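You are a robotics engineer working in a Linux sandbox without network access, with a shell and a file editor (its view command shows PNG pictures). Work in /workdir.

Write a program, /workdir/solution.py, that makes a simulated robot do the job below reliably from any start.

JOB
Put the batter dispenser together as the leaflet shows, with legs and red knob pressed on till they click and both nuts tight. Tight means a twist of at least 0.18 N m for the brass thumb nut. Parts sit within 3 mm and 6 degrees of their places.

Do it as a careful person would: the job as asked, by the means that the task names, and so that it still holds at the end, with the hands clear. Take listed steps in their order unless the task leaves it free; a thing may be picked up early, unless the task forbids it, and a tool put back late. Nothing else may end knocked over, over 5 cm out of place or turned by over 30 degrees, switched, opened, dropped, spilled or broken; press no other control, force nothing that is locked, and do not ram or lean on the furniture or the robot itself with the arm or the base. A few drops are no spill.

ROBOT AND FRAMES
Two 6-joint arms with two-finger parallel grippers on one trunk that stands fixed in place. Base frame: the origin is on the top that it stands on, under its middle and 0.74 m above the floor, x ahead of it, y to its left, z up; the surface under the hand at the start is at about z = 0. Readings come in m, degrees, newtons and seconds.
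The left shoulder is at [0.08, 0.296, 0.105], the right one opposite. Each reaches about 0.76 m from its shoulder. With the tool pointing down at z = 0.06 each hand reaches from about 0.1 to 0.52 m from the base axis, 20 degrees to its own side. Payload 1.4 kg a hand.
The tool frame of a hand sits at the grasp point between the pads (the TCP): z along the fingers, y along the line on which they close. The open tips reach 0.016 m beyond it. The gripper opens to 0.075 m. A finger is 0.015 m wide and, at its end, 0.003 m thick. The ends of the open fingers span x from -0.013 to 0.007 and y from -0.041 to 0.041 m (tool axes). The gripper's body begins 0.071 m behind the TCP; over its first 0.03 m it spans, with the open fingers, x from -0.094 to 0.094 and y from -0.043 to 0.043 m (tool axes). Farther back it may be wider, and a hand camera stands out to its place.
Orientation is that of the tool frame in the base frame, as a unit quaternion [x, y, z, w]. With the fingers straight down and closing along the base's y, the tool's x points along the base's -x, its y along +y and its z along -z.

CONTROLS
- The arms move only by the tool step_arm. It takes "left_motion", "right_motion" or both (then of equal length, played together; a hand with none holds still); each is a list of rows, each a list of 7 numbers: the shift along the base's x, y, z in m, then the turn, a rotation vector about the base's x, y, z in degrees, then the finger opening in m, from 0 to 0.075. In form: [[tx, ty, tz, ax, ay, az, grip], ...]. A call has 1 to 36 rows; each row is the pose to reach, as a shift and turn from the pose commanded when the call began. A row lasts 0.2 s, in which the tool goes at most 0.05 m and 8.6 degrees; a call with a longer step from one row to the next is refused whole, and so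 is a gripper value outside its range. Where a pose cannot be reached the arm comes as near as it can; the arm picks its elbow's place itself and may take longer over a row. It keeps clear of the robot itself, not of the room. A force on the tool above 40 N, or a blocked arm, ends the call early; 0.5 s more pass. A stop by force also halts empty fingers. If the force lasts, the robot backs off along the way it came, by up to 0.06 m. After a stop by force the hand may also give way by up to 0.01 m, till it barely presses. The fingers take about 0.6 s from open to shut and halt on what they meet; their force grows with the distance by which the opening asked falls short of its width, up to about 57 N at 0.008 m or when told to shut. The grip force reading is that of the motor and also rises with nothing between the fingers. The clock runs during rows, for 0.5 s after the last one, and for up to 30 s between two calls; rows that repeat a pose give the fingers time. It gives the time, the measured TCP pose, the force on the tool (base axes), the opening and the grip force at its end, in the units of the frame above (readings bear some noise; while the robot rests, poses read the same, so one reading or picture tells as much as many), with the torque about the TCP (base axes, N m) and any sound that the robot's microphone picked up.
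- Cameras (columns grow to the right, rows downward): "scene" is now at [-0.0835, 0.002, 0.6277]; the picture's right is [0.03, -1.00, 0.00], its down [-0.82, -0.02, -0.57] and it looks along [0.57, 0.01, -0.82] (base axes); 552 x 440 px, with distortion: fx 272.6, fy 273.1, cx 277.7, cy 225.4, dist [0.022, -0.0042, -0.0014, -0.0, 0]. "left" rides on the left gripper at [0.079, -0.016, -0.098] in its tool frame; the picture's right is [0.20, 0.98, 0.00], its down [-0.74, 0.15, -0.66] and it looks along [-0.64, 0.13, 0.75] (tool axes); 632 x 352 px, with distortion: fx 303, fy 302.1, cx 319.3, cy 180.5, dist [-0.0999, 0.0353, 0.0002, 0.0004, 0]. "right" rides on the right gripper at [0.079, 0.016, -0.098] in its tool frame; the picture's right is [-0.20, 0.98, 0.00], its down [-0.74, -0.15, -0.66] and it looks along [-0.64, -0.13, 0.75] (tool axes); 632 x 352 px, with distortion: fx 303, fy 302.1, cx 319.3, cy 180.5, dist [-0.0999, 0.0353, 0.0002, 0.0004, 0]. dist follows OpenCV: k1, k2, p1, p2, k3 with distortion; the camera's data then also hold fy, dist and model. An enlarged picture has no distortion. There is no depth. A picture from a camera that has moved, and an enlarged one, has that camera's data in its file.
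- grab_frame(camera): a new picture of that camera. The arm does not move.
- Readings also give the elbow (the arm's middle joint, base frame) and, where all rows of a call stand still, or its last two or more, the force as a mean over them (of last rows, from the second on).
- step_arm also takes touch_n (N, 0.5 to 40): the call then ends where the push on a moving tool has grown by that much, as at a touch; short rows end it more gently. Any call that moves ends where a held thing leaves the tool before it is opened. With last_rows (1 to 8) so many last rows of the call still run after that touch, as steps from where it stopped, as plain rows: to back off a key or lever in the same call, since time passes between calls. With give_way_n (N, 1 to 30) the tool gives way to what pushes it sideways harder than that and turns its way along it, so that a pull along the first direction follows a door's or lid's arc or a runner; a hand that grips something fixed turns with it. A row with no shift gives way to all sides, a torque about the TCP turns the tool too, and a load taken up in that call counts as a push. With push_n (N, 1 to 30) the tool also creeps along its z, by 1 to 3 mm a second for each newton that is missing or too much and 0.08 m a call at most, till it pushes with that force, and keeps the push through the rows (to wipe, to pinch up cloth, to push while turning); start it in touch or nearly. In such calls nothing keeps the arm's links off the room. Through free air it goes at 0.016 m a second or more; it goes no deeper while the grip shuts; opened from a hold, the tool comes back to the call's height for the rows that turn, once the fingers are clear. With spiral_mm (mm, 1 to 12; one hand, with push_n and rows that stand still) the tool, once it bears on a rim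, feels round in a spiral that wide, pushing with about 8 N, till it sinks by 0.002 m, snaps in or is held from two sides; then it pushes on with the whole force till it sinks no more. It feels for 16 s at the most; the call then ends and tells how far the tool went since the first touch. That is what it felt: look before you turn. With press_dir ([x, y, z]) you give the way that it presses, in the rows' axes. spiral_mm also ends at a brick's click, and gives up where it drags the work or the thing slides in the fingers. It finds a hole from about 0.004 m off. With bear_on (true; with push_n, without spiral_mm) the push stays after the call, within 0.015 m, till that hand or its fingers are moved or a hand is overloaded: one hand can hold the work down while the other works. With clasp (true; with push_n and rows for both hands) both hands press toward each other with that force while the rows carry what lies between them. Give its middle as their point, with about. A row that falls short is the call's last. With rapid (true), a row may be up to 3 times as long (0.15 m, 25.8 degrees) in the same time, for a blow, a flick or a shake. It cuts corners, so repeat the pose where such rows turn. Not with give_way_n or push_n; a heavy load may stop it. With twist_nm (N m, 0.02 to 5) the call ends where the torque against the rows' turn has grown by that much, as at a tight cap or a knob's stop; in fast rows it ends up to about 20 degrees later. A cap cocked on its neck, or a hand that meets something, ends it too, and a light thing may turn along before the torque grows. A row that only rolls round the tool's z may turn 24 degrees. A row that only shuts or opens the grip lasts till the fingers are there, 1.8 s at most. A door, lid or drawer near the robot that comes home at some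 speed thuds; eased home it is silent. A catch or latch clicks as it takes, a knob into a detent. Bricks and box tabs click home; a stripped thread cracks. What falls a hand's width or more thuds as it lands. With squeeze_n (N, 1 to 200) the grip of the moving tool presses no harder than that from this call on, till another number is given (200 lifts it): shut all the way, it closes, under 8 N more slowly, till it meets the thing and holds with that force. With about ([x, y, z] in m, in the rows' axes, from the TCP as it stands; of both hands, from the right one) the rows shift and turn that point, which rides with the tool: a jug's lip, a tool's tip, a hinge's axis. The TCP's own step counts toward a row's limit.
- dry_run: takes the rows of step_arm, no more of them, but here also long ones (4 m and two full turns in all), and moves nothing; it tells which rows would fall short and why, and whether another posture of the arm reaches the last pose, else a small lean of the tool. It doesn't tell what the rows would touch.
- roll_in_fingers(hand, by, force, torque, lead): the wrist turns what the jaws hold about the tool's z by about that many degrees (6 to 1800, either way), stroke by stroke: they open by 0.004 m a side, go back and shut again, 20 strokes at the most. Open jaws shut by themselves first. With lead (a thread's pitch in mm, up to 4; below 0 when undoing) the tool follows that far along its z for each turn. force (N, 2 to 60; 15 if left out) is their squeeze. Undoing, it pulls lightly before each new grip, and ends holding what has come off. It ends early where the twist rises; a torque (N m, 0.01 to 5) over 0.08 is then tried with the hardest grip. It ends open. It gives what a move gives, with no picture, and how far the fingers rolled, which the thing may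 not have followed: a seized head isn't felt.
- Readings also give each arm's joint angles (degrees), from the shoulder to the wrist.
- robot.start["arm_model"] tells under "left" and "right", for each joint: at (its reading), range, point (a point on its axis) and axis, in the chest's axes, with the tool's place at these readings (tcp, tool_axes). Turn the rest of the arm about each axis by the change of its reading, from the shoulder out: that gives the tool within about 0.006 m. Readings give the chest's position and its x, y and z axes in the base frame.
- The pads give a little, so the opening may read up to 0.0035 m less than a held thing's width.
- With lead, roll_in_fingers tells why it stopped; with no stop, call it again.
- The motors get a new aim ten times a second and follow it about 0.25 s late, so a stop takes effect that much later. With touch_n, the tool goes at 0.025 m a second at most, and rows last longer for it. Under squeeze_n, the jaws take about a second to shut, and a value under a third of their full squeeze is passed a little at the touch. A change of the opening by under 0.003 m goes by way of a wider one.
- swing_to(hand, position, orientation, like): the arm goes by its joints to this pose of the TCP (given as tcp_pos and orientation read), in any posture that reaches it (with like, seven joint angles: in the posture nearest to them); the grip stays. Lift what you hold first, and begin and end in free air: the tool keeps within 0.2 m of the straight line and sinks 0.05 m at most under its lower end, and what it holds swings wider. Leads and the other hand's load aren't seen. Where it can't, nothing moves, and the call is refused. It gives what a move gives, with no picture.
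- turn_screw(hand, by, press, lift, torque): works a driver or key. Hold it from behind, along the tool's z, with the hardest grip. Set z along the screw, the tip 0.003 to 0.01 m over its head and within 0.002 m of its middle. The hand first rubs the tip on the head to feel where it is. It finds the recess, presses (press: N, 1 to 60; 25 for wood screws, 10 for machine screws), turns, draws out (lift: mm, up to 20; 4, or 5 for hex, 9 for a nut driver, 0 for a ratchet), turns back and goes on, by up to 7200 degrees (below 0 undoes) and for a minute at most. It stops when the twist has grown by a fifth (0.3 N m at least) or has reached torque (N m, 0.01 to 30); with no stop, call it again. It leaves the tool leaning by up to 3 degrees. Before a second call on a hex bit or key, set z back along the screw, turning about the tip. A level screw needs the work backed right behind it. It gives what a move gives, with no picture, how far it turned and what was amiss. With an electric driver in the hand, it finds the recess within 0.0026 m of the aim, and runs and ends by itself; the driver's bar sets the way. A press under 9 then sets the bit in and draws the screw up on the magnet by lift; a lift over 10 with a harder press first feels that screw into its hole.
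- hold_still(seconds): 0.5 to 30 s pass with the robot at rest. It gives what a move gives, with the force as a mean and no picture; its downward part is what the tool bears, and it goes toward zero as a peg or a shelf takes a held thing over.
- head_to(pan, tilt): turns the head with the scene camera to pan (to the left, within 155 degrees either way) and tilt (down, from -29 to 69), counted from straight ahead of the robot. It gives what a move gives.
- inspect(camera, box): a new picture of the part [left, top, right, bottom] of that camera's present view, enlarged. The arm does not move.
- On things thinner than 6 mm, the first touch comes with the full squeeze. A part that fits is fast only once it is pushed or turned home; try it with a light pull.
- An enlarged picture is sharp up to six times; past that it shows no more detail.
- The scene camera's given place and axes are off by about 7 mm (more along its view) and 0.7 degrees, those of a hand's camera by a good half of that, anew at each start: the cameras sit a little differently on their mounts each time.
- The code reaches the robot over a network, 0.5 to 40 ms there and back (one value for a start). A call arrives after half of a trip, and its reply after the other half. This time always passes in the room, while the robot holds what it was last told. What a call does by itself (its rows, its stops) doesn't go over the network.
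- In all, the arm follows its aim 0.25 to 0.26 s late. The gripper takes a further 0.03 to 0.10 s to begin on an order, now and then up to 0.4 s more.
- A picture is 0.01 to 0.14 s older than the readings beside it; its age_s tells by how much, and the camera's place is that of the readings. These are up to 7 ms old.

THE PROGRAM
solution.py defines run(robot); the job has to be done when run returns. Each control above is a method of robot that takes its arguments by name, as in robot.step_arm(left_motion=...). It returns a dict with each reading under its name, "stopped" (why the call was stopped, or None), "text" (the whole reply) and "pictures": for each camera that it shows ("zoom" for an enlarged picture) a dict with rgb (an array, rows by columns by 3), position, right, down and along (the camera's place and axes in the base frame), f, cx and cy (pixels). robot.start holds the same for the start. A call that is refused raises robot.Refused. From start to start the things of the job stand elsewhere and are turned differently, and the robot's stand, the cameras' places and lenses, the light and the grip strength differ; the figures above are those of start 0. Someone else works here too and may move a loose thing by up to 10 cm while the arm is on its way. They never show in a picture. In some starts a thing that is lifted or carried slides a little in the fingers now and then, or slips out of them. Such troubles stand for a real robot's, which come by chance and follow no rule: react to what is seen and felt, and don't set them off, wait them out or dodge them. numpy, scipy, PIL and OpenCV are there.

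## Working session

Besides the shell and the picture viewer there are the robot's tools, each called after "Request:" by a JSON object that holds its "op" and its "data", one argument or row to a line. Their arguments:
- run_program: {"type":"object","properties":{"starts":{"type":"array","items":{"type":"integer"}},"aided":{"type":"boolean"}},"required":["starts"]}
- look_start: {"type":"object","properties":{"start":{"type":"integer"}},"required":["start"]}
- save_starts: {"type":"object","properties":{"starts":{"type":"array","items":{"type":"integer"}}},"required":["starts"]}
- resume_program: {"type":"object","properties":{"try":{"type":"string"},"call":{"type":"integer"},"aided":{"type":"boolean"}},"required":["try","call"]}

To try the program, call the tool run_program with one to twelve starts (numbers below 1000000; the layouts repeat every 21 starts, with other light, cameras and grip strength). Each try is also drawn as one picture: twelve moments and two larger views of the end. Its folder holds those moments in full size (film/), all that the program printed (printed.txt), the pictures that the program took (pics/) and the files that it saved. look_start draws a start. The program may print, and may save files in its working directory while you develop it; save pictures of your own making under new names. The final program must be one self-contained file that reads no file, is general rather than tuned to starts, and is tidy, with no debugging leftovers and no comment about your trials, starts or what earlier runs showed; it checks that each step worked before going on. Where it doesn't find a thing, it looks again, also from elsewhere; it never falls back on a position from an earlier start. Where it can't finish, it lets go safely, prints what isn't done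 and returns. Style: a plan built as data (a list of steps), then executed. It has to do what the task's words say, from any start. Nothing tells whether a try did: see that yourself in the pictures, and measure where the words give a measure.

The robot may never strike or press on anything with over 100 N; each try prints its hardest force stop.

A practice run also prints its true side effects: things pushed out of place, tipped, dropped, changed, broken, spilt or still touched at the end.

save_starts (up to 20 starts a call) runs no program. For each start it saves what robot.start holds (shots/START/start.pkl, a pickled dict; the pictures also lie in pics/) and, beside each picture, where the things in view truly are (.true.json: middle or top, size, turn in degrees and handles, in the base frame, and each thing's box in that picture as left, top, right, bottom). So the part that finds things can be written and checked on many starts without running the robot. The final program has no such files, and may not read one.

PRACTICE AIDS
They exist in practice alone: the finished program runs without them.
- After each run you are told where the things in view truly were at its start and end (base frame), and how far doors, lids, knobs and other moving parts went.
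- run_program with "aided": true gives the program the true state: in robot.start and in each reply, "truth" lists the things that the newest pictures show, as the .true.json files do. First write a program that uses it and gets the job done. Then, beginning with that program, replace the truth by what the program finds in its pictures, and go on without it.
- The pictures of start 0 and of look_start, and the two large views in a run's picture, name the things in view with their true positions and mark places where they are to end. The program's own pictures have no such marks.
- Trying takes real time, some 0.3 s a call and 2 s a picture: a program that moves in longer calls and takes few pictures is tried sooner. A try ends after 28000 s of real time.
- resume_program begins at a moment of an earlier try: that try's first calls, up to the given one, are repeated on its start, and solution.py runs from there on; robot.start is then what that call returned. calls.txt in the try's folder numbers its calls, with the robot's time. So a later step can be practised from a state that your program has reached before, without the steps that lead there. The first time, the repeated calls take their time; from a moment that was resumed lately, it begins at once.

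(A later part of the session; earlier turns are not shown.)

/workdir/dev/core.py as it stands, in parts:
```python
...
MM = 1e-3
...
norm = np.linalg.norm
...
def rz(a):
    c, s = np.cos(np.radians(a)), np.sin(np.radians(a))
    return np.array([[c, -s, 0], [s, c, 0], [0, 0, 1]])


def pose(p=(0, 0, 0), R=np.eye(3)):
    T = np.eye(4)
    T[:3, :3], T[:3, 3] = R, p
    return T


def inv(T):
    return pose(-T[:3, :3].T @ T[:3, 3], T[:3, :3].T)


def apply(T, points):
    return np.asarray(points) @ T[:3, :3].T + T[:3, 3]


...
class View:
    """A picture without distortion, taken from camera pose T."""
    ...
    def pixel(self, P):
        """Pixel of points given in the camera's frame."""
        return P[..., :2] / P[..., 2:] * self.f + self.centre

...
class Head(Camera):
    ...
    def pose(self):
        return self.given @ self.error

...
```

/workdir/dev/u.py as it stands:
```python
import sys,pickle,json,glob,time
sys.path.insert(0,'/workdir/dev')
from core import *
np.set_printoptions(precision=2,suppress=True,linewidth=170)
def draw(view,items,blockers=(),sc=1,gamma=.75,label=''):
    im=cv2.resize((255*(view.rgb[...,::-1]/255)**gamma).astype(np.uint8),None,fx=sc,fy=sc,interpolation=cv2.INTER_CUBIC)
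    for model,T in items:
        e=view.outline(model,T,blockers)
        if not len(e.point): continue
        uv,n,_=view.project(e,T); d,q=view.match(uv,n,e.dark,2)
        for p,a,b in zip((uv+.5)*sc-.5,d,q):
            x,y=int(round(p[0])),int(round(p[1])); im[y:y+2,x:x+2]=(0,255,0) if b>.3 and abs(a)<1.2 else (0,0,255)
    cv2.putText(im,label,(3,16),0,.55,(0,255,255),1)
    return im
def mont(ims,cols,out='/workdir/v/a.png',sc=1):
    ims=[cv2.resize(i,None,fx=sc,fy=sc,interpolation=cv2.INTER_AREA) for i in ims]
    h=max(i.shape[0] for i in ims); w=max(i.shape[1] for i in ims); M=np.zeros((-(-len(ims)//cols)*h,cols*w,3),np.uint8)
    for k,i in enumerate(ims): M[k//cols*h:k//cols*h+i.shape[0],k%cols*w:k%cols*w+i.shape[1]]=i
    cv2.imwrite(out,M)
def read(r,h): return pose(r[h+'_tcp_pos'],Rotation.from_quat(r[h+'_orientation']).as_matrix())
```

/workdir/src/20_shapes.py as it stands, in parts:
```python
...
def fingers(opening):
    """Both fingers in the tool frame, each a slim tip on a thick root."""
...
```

Request:
{"op": "run_program", "data": {
  "starts": [0,1,2,3,4,5,6,7,8,9],
  "aided": true
}}

```text
start 0: the program ran to its end; ended at 17 s after 20 calls; force stops 0; side effects: none; picture: runs/011_start0/film.png
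truly, at the start (base frame, m): dispenser base middle [0.255, -0.029, 0.012], turned -108.0 degrees; drip cup middle [0.282, 0.394, 0.018], turned 159.0 degrees; carrier ring middle [0.257, 0.241, 0.014], turned -72.0 degrees; batter funnel middle [0.52, -0.265, 0.07], turned -127.0 degrees; valve plunger middle [0.435, 0.16, 0.078], turned -81.0 degrees; guide bar middle [0.354, -0.339, 0.005], turned -79.0 degrees; dispenser leg middle [0.412, 0.302, 0.075], turned -81.0 degrees; dispenser leg middle [0.419, 0.255, 0.075], turned -81.0 degrees; dispenser leg middle [0.427, 0.207, 0.075], turned -81.0 degrees; brass thumb nut middle [0.086, -0.142, 0.007], turned 37.0 degrees; brass thumb nut middle [0.274, -0.259, 0.007], turned 61.0 degrees; red plunger knob middle [0.426, -0.09, 0.013], turned 143.0 degrees; drying block middle [0.423, 0.231, 0.011], turned -81.0 degrees; funnel rest middle [0.547, -0.229, 0.038], turned -117.0 degrees; dispenser leaflet middle [0.614, 0.341, 0.133], turned -93.0 degrees
truly, at the end (base frame, m): dispenser base middle [0.255, -0.029, 0.012], turned -108.0 degrees; drip cup middle [0.282, 0.394, 0.018], turned 159.0 degrees; carrier ring middle [0.257, 0.241, 0.014], turned -72.0 degrees; batter funnel middle [0.52, -0.265, 0.07], turned -127.0 degrees; valve plunger middle [0.435, 0.16, 0.078], turned -81.0 degrees; guide bar middle [0.354, -0.339, 0.005], turned -79.0 degrees; dispenser leg middle [0.412, 0.302, 0.075], turned -81.0 degrees; dispenser leg middle [0.419, 0.255, 0.075], turned -81.0 degrees; dispenser leg middle [0.427, 0.207, 0.075], turned -81.0 degrees; brass thumb nut middle [0.086, -0.142, 0.007], turned 37.0 degrees; brass thumb nut middle [0.274, -0.259, 0.007], turned 61.0 degrees; red plunger knob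 middle [0.426, -0.09, 0.013], turned 143.0 degrees

start 1: the program ran to its end; ended at 17 s after 20 calls; force stops 0; side effects: none; picture: runs/011_start1/film.png
truly, at the start (base frame, m): dispenser base middle [0.432, 0.051, 0.012], turned -91.0 degrees; drip cup middle [0.332, 0.498, 0.018], turned 8.0 degrees; carrier ring middle [0.262, 0.302, 0.014], turned -78.0 degrees; batter funnel middle [0.497, -0.238, 0.07], turned -118.0 degrees; valve plunger middle [0.43, 0.247, 0.078], turned -103.0 degrees; guide bar middle [0.189, 0.08, 0.005], turned 112.0 degrees; dispenser leg middle [0.463, 0.387, 0.075], turned -103.0 degrees; dispenser leg middle [0.452, 0.34, 0.075], turned -103.0 degrees; dispenser leg middle [0.441, 0.293, 0.075], turned -103.0 degrees; brass thumb nut middle [0.233, -0.055, 0.007], turned 86.0 degrees; brass thumb nut middle [0.278, -0.036, 0.007], turned 91.0 degrees; funnel rest middle [0.518, -0.199, 0.038], turned -108.0 degrees; drying block middle [0.447, 0.317, 0.011], turned -103.0 degrees; dispenser leaflet middle [0.616, 0.366, 0.133], turned -91.0 degrees
truly, at the end (base frame, m): dispenser base middle [0.432, 0.051, 0.012], turned -91.0 degrees; drip cup middle [0.332, 0.498, 0.018], turned 8.0 degrees; carrier ring middle [0.262, 0.302, 0.014], turned -78.0 degrees; batter funnel middle [0.497, -0.238, 0.07], turned -118.0 degrees; valve plunger middle [0.43, 0.247, 0.078], turned -103.0 degrees; guide bar middle [0.189, 0.08, 0.005], turned 112.0 degrees; dispenser leg middle [0.463, 0.387, 0.075], turned -103.0 degrees; dispenser leg middle [0.452, 0.34, 0.075], turned -103.0 degrees; dispenser leg middle [0.441, 0.293, 0.075], turned -103.0 degrees; brass thumb nut middle [0.233, -0.055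, 0.007], turned 86.0 degrees; brass thumb nut middle [0.278, -0.036, 0.007], turned 91.0 degrees; red plunger knob middle [0.161, -0.356, 0.013], turned 16.0 degrees

start 2: the program ran to its end; ended at 18 s after 20 calls; force stops 0; side effects: none; picture: runs/011_start2/film.png
truly, at the start (base frame, m): dispenser base middle [0.349, 0.239, 0.012], turned 86.0 degrees; drip cup middle [0.174, 0.226, 0.018], turned -167.0 degrees; carrier ring middle [0.148, 0.488, 0.014], turned 59.0 degrees; batter funnel middle [0.37, -0.055, 0.07], turned -100.0 degrees; valve plunger middle [0.352, 0.446, 0.078], turned -114.0 degrees; guide bar middle [0.146, 0.04, 0.005], turned 26.0 degrees; dispenser leg middle [0.411, 0.578, 0.075], turned -114.0 degrees; dispenser leg middle [0.391, 0.534, 0.075], turned -114.0 degrees; dispenser leg middle [0.371, 0.49, 0.075], turned -114.0 degrees; brass thumb nut middle [0.274, -0.21, 0.007], turned 55.0 degrees; brass thumb nut middle [0.219, -0.094, 0.007], turned 177.0 degrees; red plunger knob middle [0.287, 0.104, 0.013], turned 122.0 degrees; drying block middle [0.381, 0.512, 0.011], turned -114.0 degrees; funnel rest middle [0.377, -0.012, 0.038], turned -90.0 degrees; dispenser leaflet middle [0.57, 0.552, 0.133], turned -88.0 degrees
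truly, at the end (base frame, m): dispenser base middle [0.349, 0.239, 0.012], turned 86.0 degrees; drip cup middle [0.174, 0.226, 0.018], turned -167.0 degrees; carrier ring middle [0.148, 0.488, 0.014], turned 59.0 degrees; batter funnel middle [0.37, -0.055, 0.07], turned -100.0 degrees; valve plunger middle [0.352, 0.446, 0.078], turned -114.0 degrees; guide bar middle [0.146, 0.04, 0.005], turned 26.0 degrees; dispenser leg middle [0.411, 0.578, 0.075], turned -114.0 degrees; dispenser leg middle [0.371, 0.49, 0.075], turned -114.0 degrees; brass thumb nut middle [0.274, -0.21, 0.007], turned 55.0 degrees; brass thumb nut middle [0.219, -0.094, 0.007], turned 177.0 degrees; red plunger knob middle [0.287, 0.104, 0.013], turned 122.0 degrees

start 3: the program ran to its end; ended at 17 s after 20 calls; force stops 0; side effects: none; picture: runs/011_start3/film.png
truly, at the start (base frame, m): dispenser base middle [0.417, -0.23, 0.012], turned -166.0 degrees; drip cup middle [0.35, 0.188, 0.018], turned 168.0 degrees; carrier ring middle [0.195, -0.032, 0.014], turned -104.0 degrees; batter funnel middle [0.434, -0.483, 0.07], turned -113.0 degrees; valve plunger middle [0.436, -0.029, 0.078], turned -95.0 degrees; guide bar middle [0.181, -0.27, 0.005], turned 44.0 degrees; dispenser leg middle [0.449, 0.115, 0.075], turned -95.0 degrees; dispenser leg middle [0.445, 0.067, 0.075], turned -95.0 degrees; dispenser leg middle [0.441, 0.019, 0.075], turned -95.0 degrees; brass thumb nut middle [0.155, -0.498, 0.007], turned -57.0 degrees; red plunger knob middle [0.282, -0.652, 0.013], turned -77.0 degrees; funnel rest middle [0.452, -0.442, 0.038], turned -103.0 degrees; drying block middle [0.443, 0.043, 0.011], turned -95.0 degrees; dispenser leaflet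 middle [0.631, 0.136, 0.133], turned -90.0 degrees
truly, at the end (base frame, m): dispenser base middle [0.417, -0.23, 0.012], turned -166.0 degrees; drip cup middle [0.35, 0.188, 0.018], turned 168.0 degrees; carrier ring middle [0.195, -0.032, 0.014], turned -104.0 degrees; batter funnel middle [0.434, -0.483, 0.07], turned -113.0 degrees; valve plunger middle [0.436, -0.029, 0.078], turned -95.0 degrees; guide bar middle [0.181, -0.27, 0.005], turned 44.0 degrees; dispenser leg middle [0.449, 0.115, 0.075], turned -95.0 degrees; dispenser leg middle [0.445, 0.067, 0.075], turned -95.0 degrees; dispenser leg middle [0.441, 0.019, 0.075], turned -95.0 degrees; brass thumb nut middle [0.155, -0.498, 0.007], turned -57.0 degrees; red plunger knob middle [0.282, -0.652, 0.013], turned -77.0 degrees

start 4: the program ran to its end; ended at 17 s after 20 calls; force stops 0; side effects: none; picture: runs/011_start4/film.png
truly, at the start (base frame, m): dispenser base middle [0.261, 0.156, 0.012], turned 83.0 degrees; drip cup middle [0.395, 0.565, 0.018], turned -6.0 degrees; carrier ring middle [0.259, 0.409, 0.014], turned 125.0 degrees; batter funnel middle [0.511, -0.198, 0.07], turned -95.0 degrees; valve plunger middle [0.449, 0.19, 0.078], turned -93.0 degrees; guide bar middle [0.486, 0.084, 0.005], turned -1.0 degrees; dispenser leg middle [0.457, 0.334, 0.075], turned -93.0 degrees; dispenser leg middle [0.454, 0.286, 0.075], turned -93.0 degrees; dispenser leg middle [0.452, 0.238, 0.075], turned -93.0 degrees; brass thumb nut middle [0.342, -0.361, 0.007], turned 160.0 degrees; brass thumb nut middle [0.363, -0.208, 0.007], turned -167.0 degrees; red plunger knob middle [0.287, -0.206, 0.013], turned -169.0 degrees; funnel rest middle [0.515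, -0.154, 0.038], turned -85.0 degrees; drying block middle [0.453, 0.262, 0.011], turned -93.0 degrees; dispenser leaflet middle [0.626, 0.458, 0.133], turned -89.0 degrees
truly, at the end (base frame, m): dispenser base middle [0.261, 0.156, 0.012], turned 83.0 degrees; drip cup middle [0.395, 0.565, 0.018], turned -6.0 degrees; carrier ring middle [0.259, 0.409, 0.014], turned 125.0 degrees; batter funnel middle [0.511, -0.198, 0.07], turned -95.0 degrees; valve plunger middle [0.449, 0.19, 0.078], turned -93.0 degrees; guide bar middle [0.486, 0.084, 0.005], turned -1.0 degrees; dispenser leg middle [0.457, 0.334, 0.075], turned -93.0 degrees; dispenser leg middle [0.454, 0.286, 0.075], turned -93.0 degrees; dispenser leg middle [0.452, 0.238, 0.075], turned -93.0 degrees; brass thumb nut middle [0.342, -0.361, 0.007], turned 160.0 degrees; brass thumb nut middle [0.363, -0.208, 0.007], turned -167.0 degrees; red plunger knob middle [0.287, -0.206, 0.013], turned -169.0 degrees

start 5: the program ran to its end; ended at 17 s after 20 calls; force stops 0; side effects: none; picture: runs/011_start5/film.png
truly, at the start (base frame, m): dispenser base middle [0.176, 0.089, 0.012], turned 176.0 degrees; drip cup middle [0.301, 0.467, 0.018], turned -141.0 degrees; carrier ring middle [0.228, 0.306, 0.014], turned -48.0 degrees; batter funnel middle [0.545, -0.136, 0.07], turned -98.0 degrees; valve plunger middle [0.442, 0.287, 0.078], turned -96.0 degrees; guide bar middle [0.407, 0.125, 0.005], turned 68.0 degrees; dispenser leg middle [0.457, 0.43, 0.075], turned -96.0 degrees; dispenser leg middle [0.452, 0.382, 0.075], turned -96.0 degrees; dispenser leg middle [0.447, 0.335, 0.075], turned -96.0 degrees; brass thumb nut middle [0.43, -0.233, 0.007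], turned -79.0 degrees; brass thumb nut middle [0.266, -0.085, 0.007], turned -109.0 degrees; red plunger knob middle [0.127, -0.147, 0.013], turned -137.0 degrees; funnel rest middle [0.552, -0.092, 0.038], turned -88.0 degrees; drying block middle [0.45, 0.359, 0.011], turned -96.0 degrees; dispenser leaflet middle [0.625, 0.415, 0.133], turned -90.0 degrees
truly, at the end (base frame, m): dispenser base middle [0.176, 0.089, 0.012], turned 176.0 degrees; drip cup middle [0.301, 0.467, 0.018], turned -141.0 degrees; carrier ring middle [0.228, 0.306, 0.014], turned -48.0 degrees; batter funnel middle [0.545, -0.136, 0.07], turned -98.0 degrees; valve plunger middle [0.442, 0.287, 0.078], turned -96.0 degrees; guide bar middle [0.407, 0.125, 0.005], turned 68.0 degrees; dispenser leg middle [0.457, 0.43, 0.075], turned -96.0 degrees; dispenser leg middle [0.452, 0.382, 0.075], turned -96.0 degrees; dispenser leg middle [0.447, 0.335, 0.075], turned -96.0 degrees; brass thumb nut middle [0.43, -0.233, 0.007], turned -79.0 degrees; brass thumb nut middle [0.266, -0.085, 0.007], turned -109.0 degrees; red plunger knob middle [0.127, -0.147, 0.013], turned -137.0 degrees

start 6: the program ran to its end; ended at 17 s after 20 calls; force stops 0; side effects: none; picture: runs/011_start6/film.png
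truly, at the start (base frame, m): dispenser base middle [0.4, 0.085, 0.012], turned -97.0 degrees; drip cup middle [0.334, 0.517, 0.018], turned -77.0 degrees; carrier ring middle [0.219, 0.34, 0.014], turned -84.0 degrees; batter funnel middle [0.476, -0.147, 0.07], turned -96.0 degrees; valve plunger middle [0.383, 0.233, 0.078], turned -112.0 degrees; guide bar middle [0.089, -0.152, 0.005], turned -51.0 degrees; dispenser leg middle [0.438, 0.366, 0.075], turned -112.0 degrees; dispenser leg middle [0.419, 0.322, 0.075], turned -112.0 degrees; dispenser leg middle [0.401, 0.277, 0.075], turned -112.0 degrees; brass thumb nut middle [0.178, 0.062, 0.007], turned -26.0 degrees; brass thumb nut middle [0.161, -0.04, 0.007], turned -160.0 degrees; red plunger knob middle [0.286, -0.254, 0.013], turned -52.0 degrees; drying block middle [0.41, 0.3, 0.011], turned -112.0 degrees; funnel rest middle [0.481, -0.102, 0.038], turned -86.0 degrees; dispenser leaflet middle [0.6, 0.457, 0.133], turned -87.0 degrees
truly, at the end (base frame, m): dispenser base middle [0.4, 0.085, 0.012], turned -97.0 degrees; drip cup middle [0.334, 0.517, 0.018], turned -77.0 degrees; carrier ring middle [0.219, 0.34, 0.014], turned -84.0 degrees; batter funnel middle [0.476, -0.147, 0.07], turned -96.0 degrees; valve plunger middle [0.383, 0.233, 0.078], turned -112.0 degrees; guide bar middle [0.089, -0.152, 0.005], turned -51.0 degrees; dispenser leg middle [0.438, 0.366, 0.075], turned -112.0 degrees; dispenser leg middle [0.419, 0.322, 0.075], turned -112.0 degrees; dispenser leg middle [0.401, 0.277, 0.075], turned -112.0 degrees; brass thumb nut middle [0.178, 0.062, 0.007], turned -26.0 degrees; brass thumb nut middle [0.161, -0.04, 0.007], turned -160.0 degrees; red plunger knob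 middle [0.286, -0.254, 0.013], turned -52.0 degrees

start 7: the program ran to its end; ended at 17 s after 20 calls; force stops 0; side effects: none; picture: runs/011_start7/film.png
truly, at the start (base frame, m): dispenser base middle [0.523, 0.082, 0.012], turned -90.0 degrees; carrier ring middle [0.207, 0.369, 0.014], turned 93.0 degrees; batter funnel middle [0.398, -0.23, 0.07], turned -91.0 degrees; valve plunger middle [0.373, 0.21, 0.078], turned -92.0 degrees; guide bar middle [0.227, 0.21, 0.005], turned -169.0 degrees; dispenser leg middle [0.379, 0.354, 0.075], turned -92.0 degrees; dispenser leg middle [0.377, 0.306, 0.075], turned -92.0 degrees; dispenser leg middle [0.375, 0.258, 0.075], turned -92.0 degrees; brass thumb nut middle [0.309, -0.059, 0.007], turned -95.0 degrees; brass thumb nut middle [0.138, 0.105, 0.007], turned -144.0 degrees; red plunger knob middle [0.32, 0.122, 0.013], turned 137.0 degrees; drying block middle [0.376, 0.282, 0.011], turned -92.0 degrees; funnel rest middle [0.399, -0.185, 0.038], turned -81.0 degrees; dispenser leaflet middle [0.548, 0.45, 0.133], turned -85.0 degrees
truly, at the end (base frame, m): dispenser base middle [0.523, 0.082, 0.012], turned -90.0 degrees; carrier ring middle [0.207, 0.369, 0.014], turned 93.0 degrees; batter funnel middle [0.398, -0.23, 0.07], turned -91.0 degrees; valve plunger middle [0.373, 0.21, 0.078], turned -92.0 degrees; guide bar middle [0.227, 0.21, 0.005], turned -169.0 degrees; dispenser leg middle [0.379, 0.354, 0.075], turned -92.0 degrees; dispenser leg middle [0.377, 0.306, 0.075], turned -92.0 degrees; dispenser leg middle [0.375, 0.258, 0.075], turned -92.0 degrees; brass thumb nut middle [0.309, -0.059, 0.007], turned -95.0 degrees; brass thumb nut middle [0.138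, 0.105, 0.007], turned -144.0 degrees; red plunger knob middle [0.32, 0.122, 0.013], turned 137.0 degrees

start 8: the program ran to its end; ended at 17 s after 20 calls; force stops 0; side effects: none; picture: runs/011_start8/film.png
truly, at the start (base frame, m): dispenser base middle [0.331, 0.138, 0.012], turned -100.0 degrees; drip cup middle [0.377, 0.538, 0.018], turned 27.0 degrees; carrier ring middle [0.161, 0.465, 0.014], turned 64.0 degrees; batter funnel middle [0.43, -0.143, 0.07], turned -89.0 degrees; valve plunger middle [0.401, 0.295, 0.078], turned -88.0 degrees; guide bar middle [0.121, -0.086, 0.005], turned 60.0 degrees; dispenser leg middle [0.395, 0.439, 0.075], turned -88.0 degrees; dispenser leg middle [0.397, 0.391, 0.075], turned -88.0 degrees; dispenser leg middle [0.399, 0.343, 0.075], turned -88.0 degrees; brass thumb nut middle [0.322, -0.196, 0.007], turned 115.0 degrees; brass thumb nut middle [0.252, -0.077, 0.007], turned 50.0 degrees; red plunger knob middle [0.107, 0.143, 0.013], turned -6.0 degrees; funnel rest middle [0.429, -0.099, 0.038], turned -79.0 degrees; drying block middle [0.398, 0.367, 0.011], turned -88.0 degrees; dispenser leaflet middle [0.552, 0.44, 0.133], turned -92.0 degrees
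truly, at the end (base frame, m): dispenser base middle [0.331, 0.138, 0.012], turned -100.0 degrees; drip cup middle [0.377, 0.538, 0.018], turned 27.0 degrees; carrier ring middle [0.161, 0.465, 0.014], turned 64.0 degrees; batter funnel middle [0.43, -0.143, 0.07], turned -89.0 degrees; valve plunger middle [0.401, 0.295, 0.078], turned -88.0 degrees; guide bar middle [0.121, -0.086, 0.005], turned 60.0 degrees; dispenser leg middle [0.395, 0.439, 0.075], turned -88.0 degrees; dispenser leg middle [0.397, 0.391, 0.075], turned -88.0 degrees; dispenser leg middle [0.399, 0.343, 0.075], turned -88.0 degrees; brass thumb nut middle [0.322, -0.196, 0.007], turned 115.0 degrees; brass thumb nut middle [0.252, -0.077, 0.007], turned 50.0 degrees; red plunger knob middle [0.107, 0.143, 0.013], turned -6.0 degrees

start 9: the program ran to its end; ended at 17 s after 20 calls; force stops 0; side effects: none; picture: runs/011_start9/film.png
truly, at the start (base frame, m): dispenser base middle [0.196, -0.023, 0.012], turned 95.0 degrees; drip cup middle [0.233, 0.399, 0.018], turned 50.0 degrees; carrier ring middle [0.223, 0.232, 0.014], turned 68.0 degrees; batter funnel middle [0.549, -0.277, 0.07], turned -127.0 degrees; valve plunger middle [0.473, 0.153, 0.078], turned -82.0 degrees; guide bar middle [0.33, -0.254, 0.005], turned -74.0 degrees; dispenser leg middle [0.453, 0.296, 0.075], turned -82.0 degrees; dispenser leg middle [0.459, 0.248, 0.075], turned -82.0 degrees; dispenser leg middle [0.466, 0.2, 0.075], turned -82.0 degrees; brass thumb nut middle [0.346, -0.079, 0.007], turned -3.0 degrees; red plunger knob middle [0.326, 0.028, 0.013], turned 38.0 degrees; drying block middle [0.463, 0.224, 0.011], turned -82.0 degrees; funnel rest middle [0.576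, -0.242, 0.038], turned -117.0 degrees; dispenser leaflet middle [0.623, 0.29, 0.133], turned -88.0 degrees
truly, at the end (base frame, m): dispenser base middle [0.196, -0.023, 0.012], turned 95.0 degrees; drip cup middle [0.233, 0.399, 0.018], turned 50.0 degrees; carrier ring middle [0.223, 0.232, 0.014], turned 68.0 degrees; batter funnel middle [0.549, -0.277, 0.07], turned -127.0 degrees; valve plunger middle [0.473, 0.153, 0.078], turned -82.0 degrees; guide bar middle [0.33, -0.254, 0.005], turned -74.0 degrees; dispenser leg middle [0.453, 0.296, 0.075], turned -82.0 degrees; dispenser leg middle [0.459, 0.248, 0.075], turned -82.0 degrees; dispenser leg middle [0.466, 0.2, 0.075], turned -82.0 degrees; brass thumb nut middle [0.346, -0.079, 0.007], turned -3.0 degrees; brass thumb nut middle [0.23, -0.404, 0.007], turned 14.0 degrees; red plunger knob middle [0.326, 0.028, 0.013], turned 38.0 degrees
```

Request:
{"op": "run_program", "data": {
  "starts": [10,11,12,14,15,16,17,18,19],
  "aided": true
}}

```text
start 10: the program ran to its end; ended at 16 s after 20 calls; force stops 0; side effects: none; picture: runs/012_start10/film.png
truly, at the start (base frame, m): dispenser base middle [0.409, 0.003, 0.012], turned -98.0 degrees; drip cup middle [0.306, 0.415, 0.018], turned -106.0 degrees; carrier ring middle [0.187, 0.146, 0.014], turned 159.0 degrees; batter funnel middle [0.429, -0.29, 0.07], turned -117.0 degrees; valve plunger middle [0.426, 0.191, 0.078], turned -89.0 degrees; guide bar middle [0.169, -0.161, 0.005], turned 13.0 degrees; dispenser leg middle [0.423, 0.335, 0.075], turned -89.0 degrees; dispenser leg middle [0.424, 0.287, 0.075], turned -89.0 degrees; dispenser leg middle [0.425, 0.239, 0.075], turned -89.0 degrees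; brass thumb nut middle [0.242, -0.361, 0.007], turned -72.0 degrees; brass thumb nut middle [0.354, -0.131, 0.007], turned -127.0 degrees; red plunger knob middle [0.269, -0.013, 0.013], turned -102.0 degrees; funnel rest middle [0.449, -0.252, 0.038], turned -105.0 degrees; drying block middle [0.425, 0.263, 0.011], turned -89.0 degrees; dispenser leaflet middle [0.577, 0.349, 0.133], turned -88.0 degrees
truly, at the end (base frame, m): dispenser base middle [0.409, 0.003, 0.012], turned -98.0 degrees; drip cup middle [0.306, 0.415, 0.018], turned -106.0 degrees; carrier ring middle [0.187, 0.146, 0.014], turned 159.0 degrees; batter funnel middle [0.429, -0.29, 0.07], turned -117.0 degrees; valve plunger middle [0.426, 0.191, 0.078], turned -89.0 degrees; guide bar middle [0.169, -0.161, 0.005], turned 13.0 degrees; dispenser leg middle [0.423, 0.335, 0.075], turned -89.0 degrees; dispenser leg middle [0.424, 0.287, 0.075], turned -89.0 degrees; dispenser leg middle [0.425, 0.239, 0.075], turned -89.0 degrees; brass thumb nut middle [0.242, -0.361, 0.007], turned -72.0 degrees; brass thumb nut middle [0.354, -0.131, 0.007], turned -127.0 degrees; red plunger knob middle [0.269, -0.013, 0.013], turned -102.0 degrees

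start 11: the program ran to its end; ended at 17 s after 20 calls; force stops 0; side effects: none; picture: runs/012_start11/film.png
truly, at the start (base frame, m): dispenser base middle [0.369, 0.0, 0.012], turned 4.0 degrees; drip cup middle [0.29, 0.368, 0.018], turned 42.0 degrees; carrier ring middle [0.223, 0.183, 0.014], turned 8.0 degrees; batter funnel middle [0.555, -0.276, 0.07], turned -97.0 degrees; valve plunger middle [0.448, 0.19, 0.078], turned -96.0 degrees; guide bar middle [0.431, -0.225, 0.005], turned -98.0 degrees; dispenser leg middle [0.465, 0.333, 0.075], turned -96.0 degrees; dispenser leg middle [0.459, 0.285, 0.075], turned -96.0 degrees; dispenser leg middle [0.454, 0.238, 0.075], turned -96.0 degrees; brass thumb nut middle [0.232, -0.234, 0.007], turned 107.0 degrees; red plunger knob middle [0.317, -0.281, 0.013], turned -118.0 degrees; drying block middle [0.457, 0.262, 0.011], turned -96.0 degrees; funnel rest middle [0.56, -0.232, 0.038], turned -87.0 degrees; dispenser leaflet middle [0.622, 0.338, 0.133], turned -91.0 degrees
truly, at the end (base frame, m): dispenser base middle [0.369, 0.0, 0.012], turned 4.0 degrees; drip cup middle [0.29, 0.368, 0.018], turned 42.0 degrees; carrier ring middle [0.223, 0.183, 0.014], turned 8.0 degrees; batter funnel middle [0.555, -0.276, 0.07], turned -97.0 degrees; valve plunger middle [0.448, 0.19, 0.078], turned -96.0 degrees; guide bar middle [0.431, -0.225, 0.005], turned -98.0 degrees; dispenser leg middle [0.465, 0.333, 0.075], turned -96.0 degrees; dispenser leg middle [0.459, 0.285, 0.075], turned -96.0 degrees; dispenser leg middle [0.454, 0.238, 0.075], turned -96.0 degrees; brass thumb nut middle [0.232, -0.234, 0.007], turned 107.0 degrees; brass thumb nut middle [0.164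, -0.421, 0.007], turned 63.0 degrees; red plunger knob middle [0.317, -0.281, 0.013], turned -118.0 degrees

start 12: the program ran to its end; ended at 17 s after 20 calls; force stops 0; side effects: none; picture: runs/012_start12/film.png
truly, at the start (base frame, m): dispenser base middle [0.209, 0.048, 0.012], turned -52.0 degrees; drip cup middle [0.259, 0.507, 0.018], turned 36.0 degrees; carrier ring middle [0.226, 0.299, 0.014], turned 25.0 degrees; batter funnel middle [0.3, -0.255, 0.07], turned -94.0 degrees; valve plunger middle [0.389, 0.227, 0.078], turned -83.0 degrees; guide bar middle [0.442, 0.013, 0.005], turned 27.0 degrees; dispenser leg middle [0.372, 0.37, 0.075], turned -83.0 degrees; dispenser leg middle [0.384, 0.327, 0.075], turned -81.0 degrees; dispenser leg middle [0.383, 0.274, 0.075], turned -83.0 degrees; brass thumb nut middle [0.381, -0.079, 0.007], turned -162.0 degrees; brass thumb nut middle [0.464, -0.176, 0.007], turned -104.0 degrees; red plunger knob middle [0.126, -0.145, 0.013], turned 23.0 degrees; drying block middle [0.381, 0.298, 0.011], turned -83.0 degrees; funnel rest middle [0.303, -0.211, 0.038], turned -84.0 degrees; dispenser leaflet middle [0.558, 0.403, 0.133], turned -92.0 degrees
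truly, at the end (base frame, m): dispenser base middle [0.209, 0.048, 0.012], turned -52.0 degrees; drip cup middle [0.259, 0.507, 0.018], turned 36.0 degrees; carrier ring middle [0.226, 0.299, 0.014], turned 25.0 degrees; batter funnel middle [0.3, -0.255, 0.07], turned -94.0 degrees; valve plunger middle [0.389, 0.227, 0.078], turned -83.0 degrees; guide bar middle [0.442, 0.013, 0.005], turned 27.0 degrees; dispenser leg middle [0.372, 0.37, 0.075], turned -83.0 degrees; dispenser leg middle [0.378, 0.322, 0.075], turned -83.0 degrees; dispenser leg middle [0.383, 0.274, 0.075], turned -83.0 degrees; brass thumb nut middle [0.381, -0.079, 0.007], turned -162.0 degrees; brass thumb nut middle [0.464, -0.176, 0.007], turned -104.0 degrees; red plunger knob middle [0.126, -0.145, 0.013], turned 23.0 degrees

start 14: the program ran to its end; ended at 17 s after 20 calls; force stops 0; side effects: none; picture: runs/012_start14/film.png
truly, at the start (base frame, m): dispenser base middle [0.27, 0.109, 0.012], turned -1.0 degrees; carrier ring middle [0.3, 0.321, 0.014], turned -18.0 degrees; batter funnel middle [0.453, -0.216, 0.07], turned -99.0 degrees; valve plunger middle [0.471, 0.261, 0.078], turned -79.0 degrees; guide bar middle [0.287, -0.177, 0.005], turned -44.0 degrees; dispenser leg middle [0.445, 0.403, 0.075], turned -79.0 degrees; dispenser leg middle [0.454, 0.356, 0.075], turned -79.0 degrees; dispenser leg middle [0.462, 0.309, 0.075], turned -79.0 degrees; brass thumb nut middle [0.142, -0.12, 0.007], turned 76.0 degrees; brass thumb nut middle [0.367, -0.027, 0.007], turned 10.0 degrees; red plunger knob middle [0.474, 0.073, 0.013], turned -11.0 degrees; funnel rest middle [0.459, -0.172, 0.038], turned -89.0 degrees; drying block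 middle [0.458, 0.332, 0.011], turned -79.0 degrees; dispenser leaflet middle [0.632, 0.382, 0.133], turned -90.0 degrees
truly, at the end (base frame, m): dispenser base middle [0.27, 0.109, 0.012], turned -1.0 degrees; drip cup middle [0.129, 0.434, 0.018], turned -40.0 degrees; carrier ring middle [0.3, 0.321, 0.014], turned -18.0 degrees; batter funnel middle [0.453, -0.216, 0.07], turned -99.0 degrees; valve plunger middle [0.471, 0.261, 0.078], turned -79.0 degrees; guide bar middle [0.287, -0.177, 0.005], turned -44.0 degrees; dispenser leg middle [0.445, 0.403, 0.075], turned -79.0 degrees; dispenser leg middle [0.454, 0.356, 0.075], turned -79.0 degrees; dispenser leg middle [0.462, 0.309, 0.075], turned -79.0 degrees; brass thumb nut middle [0.142, -0.12, 0.007], turned 76.0 degrees; brass thumb nut middle [0.367, -0.027, 0.007], turned 10.0 degrees; red plunger knob middle [0.474, 0.073, 0.013], turned -11.0 degrees

start 15: the program ran to its end; ended at 17 s after 20 calls; force stops 0; side effects: none; picture: runs/012_start15/film.png
truly, at the start (base frame, m): dispenser base middle [0.376, -0.112, 0.012], turned 125.0 degrees; drip cup middle [0.214, 0.354, 0.018], turned 165.0 degrees; carrier ring middle [0.25, 0.156, 0.014], turned 102.0 degrees; batter funnel middle [0.497, -0.409, 0.07], turned -130.0 degrees; valve plunger middle [0.409, 0.141, 0.078], turned -116.0 degrees; guide bar middle [0.276, -0.361, 0.005], turned 172.0 degrees; dispenser leg middle [0.472, 0.271, 0.075], turned -116.0 degrees; dispenser leg middle [0.451, 0.228, 0.075], turned -116.0 degrees; dispenser leg middle [0.43, 0.185, 0.075], turned -116.0 degrees; brass thumb nut middle [0.197, -0.269, 0.007], turned 166.0 degrees; red plunger knob middle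 [0.551, -0.179, 0.013], turned -107.0 degrees; drying block middle [0.441, 0.206, 0.011], turned -116.0 degrees; funnel rest middle [0.525, -0.375, 0.038], turned -120.0 degrees; dispenser leaflet middle [0.629, 0.2, 0.133], turned -90.0 degrees
truly, at the end (base frame, m): dispenser base middle [0.376, -0.112, 0.012], turned 125.0 degrees; drip cup middle [0.214, 0.354, 0.018], turned 165.0 degrees; carrier ring middle [0.25, 0.156, 0.014], turned 102.0 degrees; batter funnel middle [0.497, -0.409, 0.07], turned -130.0 degrees; valve plunger middle [0.409, 0.141, 0.078], turned -116.0 degrees; guide bar middle [0.276, -0.361, 0.005], turned 172.0 degrees; dispenser leg middle [0.472, 0.271, 0.075], turned -116.0 degrees; dispenser leg middle [0.451, 0.228, 0.075], turned -116.0 degrees; dispenser leg middle [0.43, 0.185, 0.075], turned -116.0 degrees; brass thumb nut middle [0.194, -0.427, 0.007], turned 155.0 degrees; brass thumb nut middle [0.197, -0.269, 0.007], turned 166.0 degrees; red plunger knob middle [0.551, -0.179, 0.013], turned -107.0 degrees

start 16: the program ran to its end; ended at 17 s after 20 calls; force stops 0; side effects: none; picture: runs/012_start16/film.png
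truly, at the start (base frame, m): dispenser base middle [0.272, 0.068, 0.012], turned 4.0 degrees; drip cup middle [0.344, 0.543, 0.018], turned -35.0 degrees; carrier ring middle [0.246, 0.305, 0.014], turned -60.0 degrees; batter funnel middle [0.421, -0.244, 0.07], turned -90.0 degrees; valve plunger middle [0.433, 0.221, 0.078], turned -88.0 degrees; guide bar middle [0.361, -0.078, 0.005], turned 167.0 degrees; dispenser leg middle [0.428, 0.365, 0.075], turned -88.0 degrees; dispenser leg middle [0.43, 0.317, 0.075], turned -88.0 degrees; dispenser leg middle [0.431, 0.269, 0.075], turned -88.0 degrees; brass thumb nut middle [0.26, -0.158, 0.007], turned -146.0 degrees; brass thumb nut middle [0.281, -0.413, 0.007], turned 140.0 degrees; red plunger knob middle [0.501, -0.012, 0.013], turned 92.0 degrees; drying block middle [0.431, 0.293, 0.011], turned -88.0 degrees; funnel rest middle [0.421, -0.199, 0.038], turned -80.0 degrees; dispenser leaflet middle [0.579, 0.35, 0.133], turned -90.0 degrees
truly, at the end (base frame, m): dispenser base middle [0.272, 0.068, 0.012], turned 4.0 degrees; drip cup middle [0.344, 0.543, 0.018], turned -35.0 degrees; carrier ring middle [0.246, 0.305, 0.014], turned -60.0 degrees; batter funnel middle [0.421, -0.244, 0.07], turned -90.0 degrees; valve plunger middle [0.433, 0.221, 0.078], turned -88.0 degrees; guide bar middle [0.361, -0.078, 0.005], turned 167.0 degrees; dispenser leg middle [0.428, 0.365, 0.075], turned -88.0 degrees; dispenser leg middle [0.43, 0.317, 0.075], turned -88.0 degrees; dispenser leg middle [0.431, 0.269, 0.075], turned -88.0 degrees; brass thumb nut middle [0.26, -0.158, 0.007], turned -146.0 degrees; brass thumb nut middle [0.281, -0.413, 0.007], turned 140.0 degrees; red plunger knob middle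 [0.501, -0.012, 0.013], turned 92.0 degrees

start 17: the program ran to its end; ended at 17 s after 20 calls; force stops 0; side effects: none; picture: runs/012_start17/film.png
truly, at the start (base frame, m): dispenser base middle [0.282, -0.149, 0.012], turned 154.0 degrees; drip cup middle [0.362, 0.112, 0.018], turned 13.0 degrees; carrier ring middle [0.185, 0.087, 0.014], turned -23.0 degrees; batter funnel middle [0.515, -0.481, 0.07], turned -76.0 degrees; valve plunger middle [0.442, 0.037, 0.078], turned -90.0 degrees; guide bar middle [0.325, -0.391, 0.005], turned -11.0 degrees; dispenser leg middle [0.443, 0.181, 0.075], turned -90.0 degrees; dispenser leg middle [0.442, 0.133, 0.075], turned -90.0 degrees; dispenser leg middle [0.442, 0.085, 0.075], turned -90.0 degrees; brass thumb nut middle [0.26, -0.495, 0.007], turned 68.0 degrees; red plunger knob middle [0.271, -0.655, 0.013], turned 80.0 degrees; funnel rest middle [0.504, -0.438, 0.038], turned -66.0 degrees; drying block middle [0.442, 0.109, 0.011], turned -90.0 degrees; dispenser leaflet middle [0.605, 0.046, 0.133], turned -92.0 degrees
truly, at the end (base frame, m): dispenser base middle [0.282, -0.149, 0.012], turned 154.0 degrees; drip cup middle [0.362, 0.112, 0.018], turned 13.0 degrees; carrier ring middle [0.185, 0.087, 0.014], turned -23.0 degrees; batter funnel middle [0.515, -0.481, 0.07], turned -76.0 degrees; valve plunger middle [0.442, 0.037, 0.078], turned -90.0 degrees; guide bar middle [0.325, -0.391, 0.005], turned -11.0 degrees; dispenser leg middle [0.443, 0.181, 0.075], turned -90.0 degrees; dispenser leg middle [0.442, 0.133, 0.075], turned -90.0 degrees; dispenser leg middle [0.442, 0.085, 0.075], turned -90.0 degrees; brass thumb nut middle [0.197, -0.42,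 0.007], turned 112.0 degrees; brass thumb nut middle [0.26, -0.495, 0.007], turned 68.0 degrees; red plunger knob middle [0.271, -0.655, 0.013], turned 80.0 degrees

start 18: the program ran to its end; ended at 17 s after 20 calls; force stops 0; side effects: none; picture: runs/012_start18/film.png
truly, at the start (base frame, m): dispenser base middle [0.423, 0.135, 0.012], turned -97.0 degrees; drip cup middle [0.283, 0.203, 0.018], turned -167.0 degrees; carrier ring middle [0.271, 0.355, 0.014], turned 0.0 degrees; batter funnel middle [0.44, -0.161, 0.07], turned -89.0 degrees; valve plunger middle [0.408, 0.36, 0.078], turned -110.0 degrees; guide bar middle [0.172, 0.114, 0.005], turned 131.0 degrees; dispenser leg middle [0.458, 0.495, 0.075], turned -110.0 degrees; dispenser leg middle [0.441, 0.45, 0.075], turned -110.0 degrees; dispenser leg middle [0.425, 0.405, 0.075], turned -110.0 degrees; brass thumb nut middle [0.152, -0.011, 0.007], turned 161.0 degrees; brass thumb nut middle [0.613, 0.045, 0.007], turned 24.0 degrees; red plunger knob middle [0.284, -0.048, 0.013], turned 74.0 degrees; funnel rest middle [0.44, -0.116, 0.038], turned -79.0 degrees; drying block middle [0.433, 0.427, 0.011], turned -110.0 degrees; dispenser leaflet middle [0.63, 0.442, 0.133], turned -90.0 degrees
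truly, at the end (base frame, m): dispenser base middle [0.423, 0.135, 0.012], turned -97.0 degrees; drip cup middle [0.283, 0.203, 0.018], turned -167.0 degrees; carrier ring middle [0.271, 0.355, 0.014], turned 0.0 degrees; batter funnel middle [0.44, -0.161, 0.07], turned -89.0 degrees; valve plunger middle [0.408, 0.36, 0.078], turned -110.0 degrees; guide bar middle [0.172, 0.114, 0.005], turned 131.0 degrees; dispenser leg middle [0.458, 0.495, 0.075], turned -110.0 degrees; dispenser leg middle [0.441, 0.45, 0.075], turned -110.0 degrees; dispenser leg middle [0.425, 0.405, 0.075], turned -110.0 degrees; brass thumb nut middle [0.152, -0.011, 0.007], turned 161.0 degrees; brass thumb nut middle [0.613, 0.045, 0.007], turned 24.0 degrees; red plunger knob middle [0.284, -0.048, 0.013], turned 74.0 degrees
left hand out of reach, approached as far as the arm can

start 19: the program ran to its end; ended at 17 s after 20 calls; force stops 0; side effects: none; picture: runs/012_start19/film.png
truly, at the start (base frame, m): dispenser base middle [0.388, 0.137, 0.012], turned 177.0 degrees; drip cup middle [0.228, 0.366, 0.018], turned -147.0 degrees; carrier ring middle [0.143, 0.141, 0.014], turned 90.0 degrees; batter funnel middle [0.455, -0.188, 0.07], turned -74.0 degrees; valve plunger middle [0.424, 0.326, 0.078], turned -80.0 degrees; guide bar middle [0.546, 0.128, 0.005], turned 73.0 degrees; dispenser leg middle [0.4, 0.468, 0.075], turned -80.0 degrees; dispenser leg middle [0.408, 0.421, 0.075], turned -80.0 degrees; dispenser leg middle [0.416, 0.373, 0.075], turned -80.0 degrees; brass thumb nut middle [0.053, -0.116, 0.007], turned 167.0 degrees; brass thumb nut middle [0.189, -0.129, 0.007], turned -117.0 degrees; red plunger knob middle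 [0.117, -0.149, 0.013], turned 161.0 degrees; funnel rest middle [0.442, -0.146, 0.038], turned -64.0 degrees; drying block middle [0.412, 0.397, 0.011], turned -80.0 degrees; dispenser leaflet middle [0.616, 0.446, 0.133], turned -92.0 degrees
truly, at the end (base frame, m): dispenser base middle [0.388, 0.137, 0.012], turned 177.0 degrees; drip cup middle [0.228, 0.366, 0.018], turned -147.0 degrees; carrier ring middle [0.143, 0.141, 0.014], turned 90.0 degrees; batter funnel middle [0.455, -0.188, 0.07], turned -74.0 degrees; valve plunger middle [0.424, 0.326, 0.078], turned -80.0 degrees; guide bar middle [0.546, 0.128, 0.005], turned 73.0 degrees; dispenser leg middle [0.4, 0.468, 0.075], turned -80.0 degrees; dispenser leg middle [0.408, 0.421, 0.075], turned -80.0 degrees; dispenser leg middle [0.416, 0.373, 0.075], turned -80.0 degrees; brass thumb nut middle [0.053, -0.116, 0.007], turned 167.0 degrees; brass thumb nut middle [0.189, -0.129, 0.007], turned -117.0 degrees; red plunger knob middle [0.117, -0.149, 0.013], turned 161.0 degrees
right hand out of reach, approached as far as the arm can
```

```bash
cd /workdir
cd dev && cat > t1.py <<'E'
from u import *
ims=[]
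for s in (2,7,12,17,18,19):
    L=pickle.load(open(glob.glob(f'/workdir/runs/01[12]_start{s}/log.pkl')[0],'rb'))
    ims.append(L[0]['pic']['rgb'][...,::-1]); print(s,L[0]['qs'])
mont(ims,3)
E
python3 t1.py; cat ../runs/012_start18/calls.txt | head -5
```

```text
2 [array([-154.76,  -21.98,   89.8 ,  216.79,    0.9 ,  179.92]), array([156.99, -21.65,  89.07, 217.1 ,  -1.03, 179.42])]
7 [array([-153.83,  -21.52,   88.73,  217.27,   -1.7 ,  179.67]), array([ 154.69,  -22.07,   89.58,  217.  ,    0.96, -179.54])]
12 [array([-156.45,  -22.04,   89.5 ,  217.16,    1.99, -178.63]), array([ 154.08,  -21.8 ,   89.05,  217.21,    1.55, -179.98])]
17 [array([-153.37,  -22.07,   89.75,  216.95,   -2.23,  179.76]), array([155.41, -21.96,  89.33, 217.02,  -1.26, 179.82])]
18 [array([ 25.83, -47.34,  85.02,  51.11,  -1.97,   7.59]), array([155.56, -21.82,  89.06, 217.32,  -1.41, 179.81])]
19 [array([-154.74,  -22.03,   89.52,  216.94,   -0.08, -179.91]), array([-17.45, -45.5 ,  81.98,  50.74,   3.4 ,  -0.48])]
1 2.4 s step_arm
2 4.5 s step_arm
3 7.7 s step_arm
4 11.1 s step_arm
5 12.2 s head_to
```

View /workdir/v/a.png

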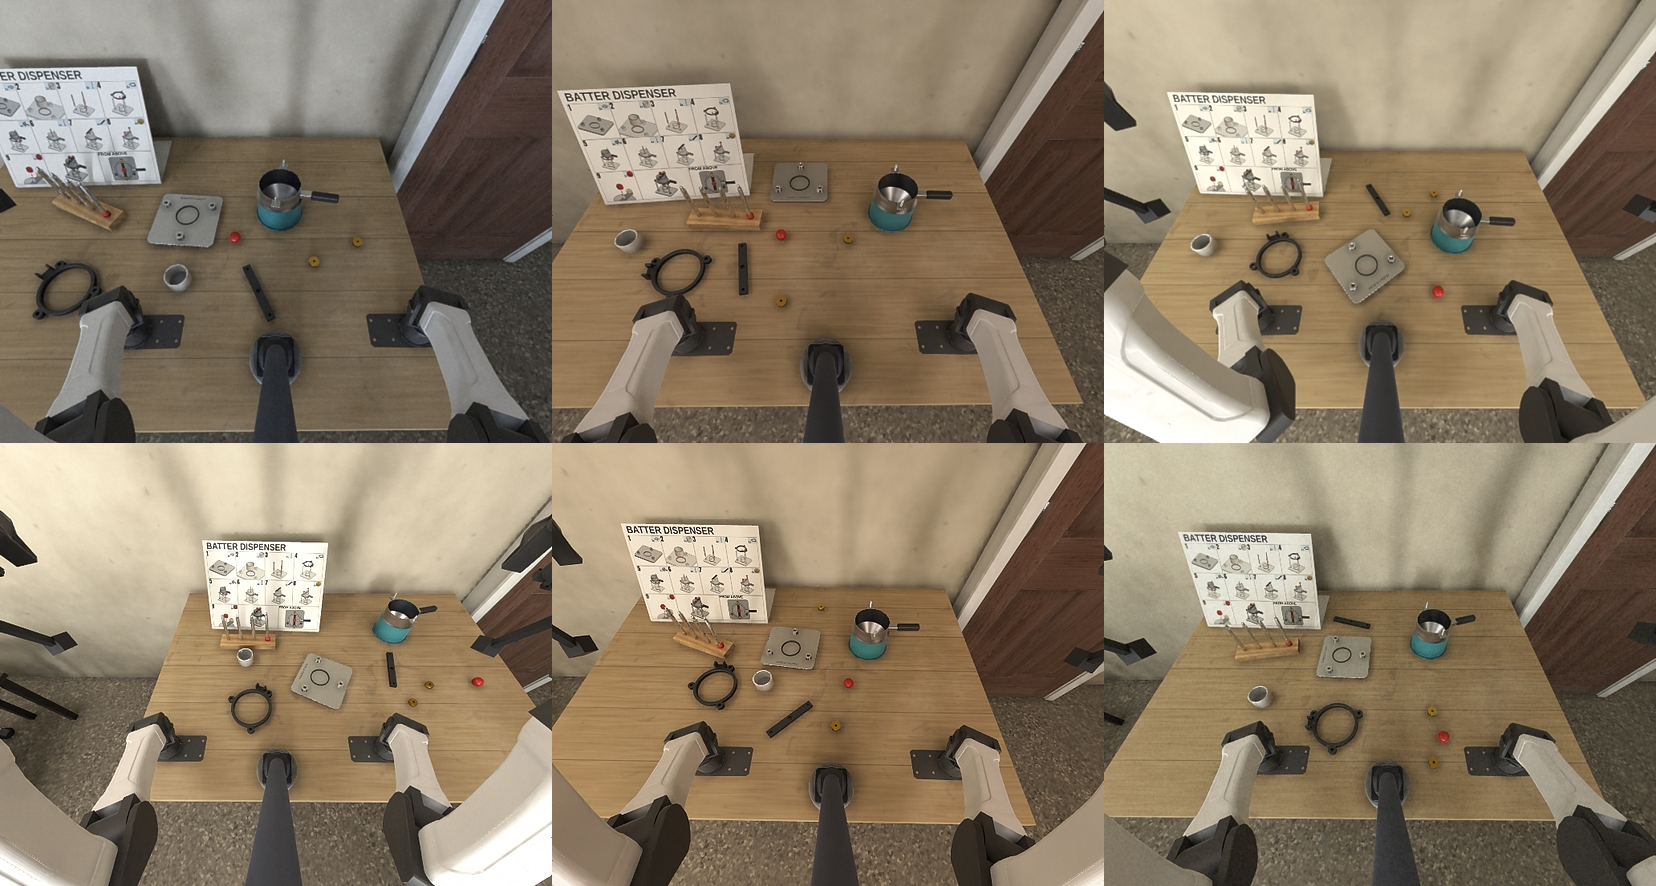

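```bash
cd /workdir/dev && cat >> u.py <<'E'
KIND={'dispenser base':'base','drip cup':'cup','carrier ring':'ring','batter funnel':'funnel','valve plunger':'plunger','guide bar':'bar','dispenser leg':'leg','brass thumb nut':'nut','red plunger knob':'knob','drying block':'block','funnel rest':'rest','dispenser leaflet':'leaflet'}
OFF={'base':(0,10,12),'cup':(0,0,18),'ring':(1,8,14),'funnel':(44,0,70),'plunger':(0,0,74),'bar':(0,0,5),'leg':(0,0,65),'nut':(0,0,6.5),'knob':(0,0,12.5),'block':(0,0,11),'rest':(0,0,37.5),'leaflet':(0,0,133)}
def truepose(t):
    k=KIND[t['name']]; return k,pose(t['centre'],rz(t['yaw']))@pose(-np.array(OFF[k])*MM)
def surveylog(s):
    L=pickle.load(open(glob.glob(f'/workdir/runs/01[12]_start{s}/log.pkl')[0],'rb'))
    tr={}
    for l in L:
        for t in l['truth'] or []: tr[(t['name'],tuple(np.round(t['centre'],2)))]=t
    return L,[truepose(t) for t in tr.values()]
LAYOUTS=[s for s in range(20) if s!=13]
E
cat > t1.py <<'E'
from u import *
S={}
def feat(rgb):
    l=np.log(rgb.astype(np.float32)+8); return np.dstack([l.mean(2),l[...,0]-l[...,1],l[...,1]-l[...,2]])
for s in LAYOUTS:
    L,tr=surveylog(s); l=L[0]; v=View(l['pic'],l['T']); F=feat(v.rgb)
    def at(P): uv=v.pixel(apply(inv(v.T),P)).round().astype(int); uv=np.clip(uv,0,v.size-1); return F[uv[...,1],uv[...,0]]
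    g=np.array([(x,y,0) for x in np.arange(.1,.55,.01) for y in np.arange(-.3,.3,.01)]); c=at(g); tab=np.median(c,0)
    S.setdefault('table',[]).append(tab); S.setdefault('tabsd',[]).append(np.median(abs(c-tab),0)*1.5)
    for k,T in tr:
        R={'base':(.05,.01),'cup':(.012,.02),'ring':(.0575,.008),'bar':(.004,.008),'nut':(.007,.01),'knob':(.006,.015),'block':(.018,.02),'rest':(.03,.01),'plunger':(.004,.026),'leaflet':(.08,.13)}.get(k)
        if not R: continue
        P=apply(T,[(R[0]*np.cos(a),R[0]*np.sin(a),R[1]) for a in np.arange(0,6.28,.3)])
        if k=='leaflet': P[:,0]-=.03
        best=None
        uv=v.pixel(apply(inv(v.T),P))
        if (uv<0).any() or (uv>v.size).any(): continue
        cands=[np.median(at(P+[dx,dy,0]),0)-tab for dx in np.arange(-.015,.016,.003) for dy in np.arange(-.015,.016,.003)]
        S.setdefault(k,[]).append(max(cands,key=lambda c:norm(c*[.4,1,1])) if k not in('base','leaflet') else cands[len(cands)//2])
for k,a in S.items(): a=np.array(a); print(k,len(a),np.median(a,0),a.min(0),a.max(0))
E
python3 t1.py
```

```text
table 19 [4.69 0.18 0.32] [4.5  0.12 0.22] [4.88 0.24 0.37]
tabsd 19 [0.11 0.02 0.03] [0.08 0.02 0.03] [0.14 0.03 0.05]
base 19 [ 0.09 -0.12 -0.17] [-0.02 -0.12 -0.19] [ 0.33 -0.11 -0.15]
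cup 19 [-0.26 -0.14 -0.23] [-0.55 -0.16 -0.25] [ 0.6  -0.12 -0.21]
ring 19 [-0.98 -0.07 -0.14] [-1.48 -0.11 -0.22] [-0.72  0.06 -0.01]
plunger 19 [-0.54  0.74  0.09] [-1.23  0.56 -0.11] [-0.28  0.91  0.59]
bar 19 [-1.31 -0.08 -0.16] [-2.33 -0.12 -0.27] [-0.89  0.02 -0.  ]
nut 37 [-0.49  0.12  0.62] [-1.03  0.09  0.48] [-0.09  0.18  0.97]
knob 19 [-0.54  0.99 -0.09] [-0.89  0.9  -0.14] [-0.41  1.05  0.04]
```

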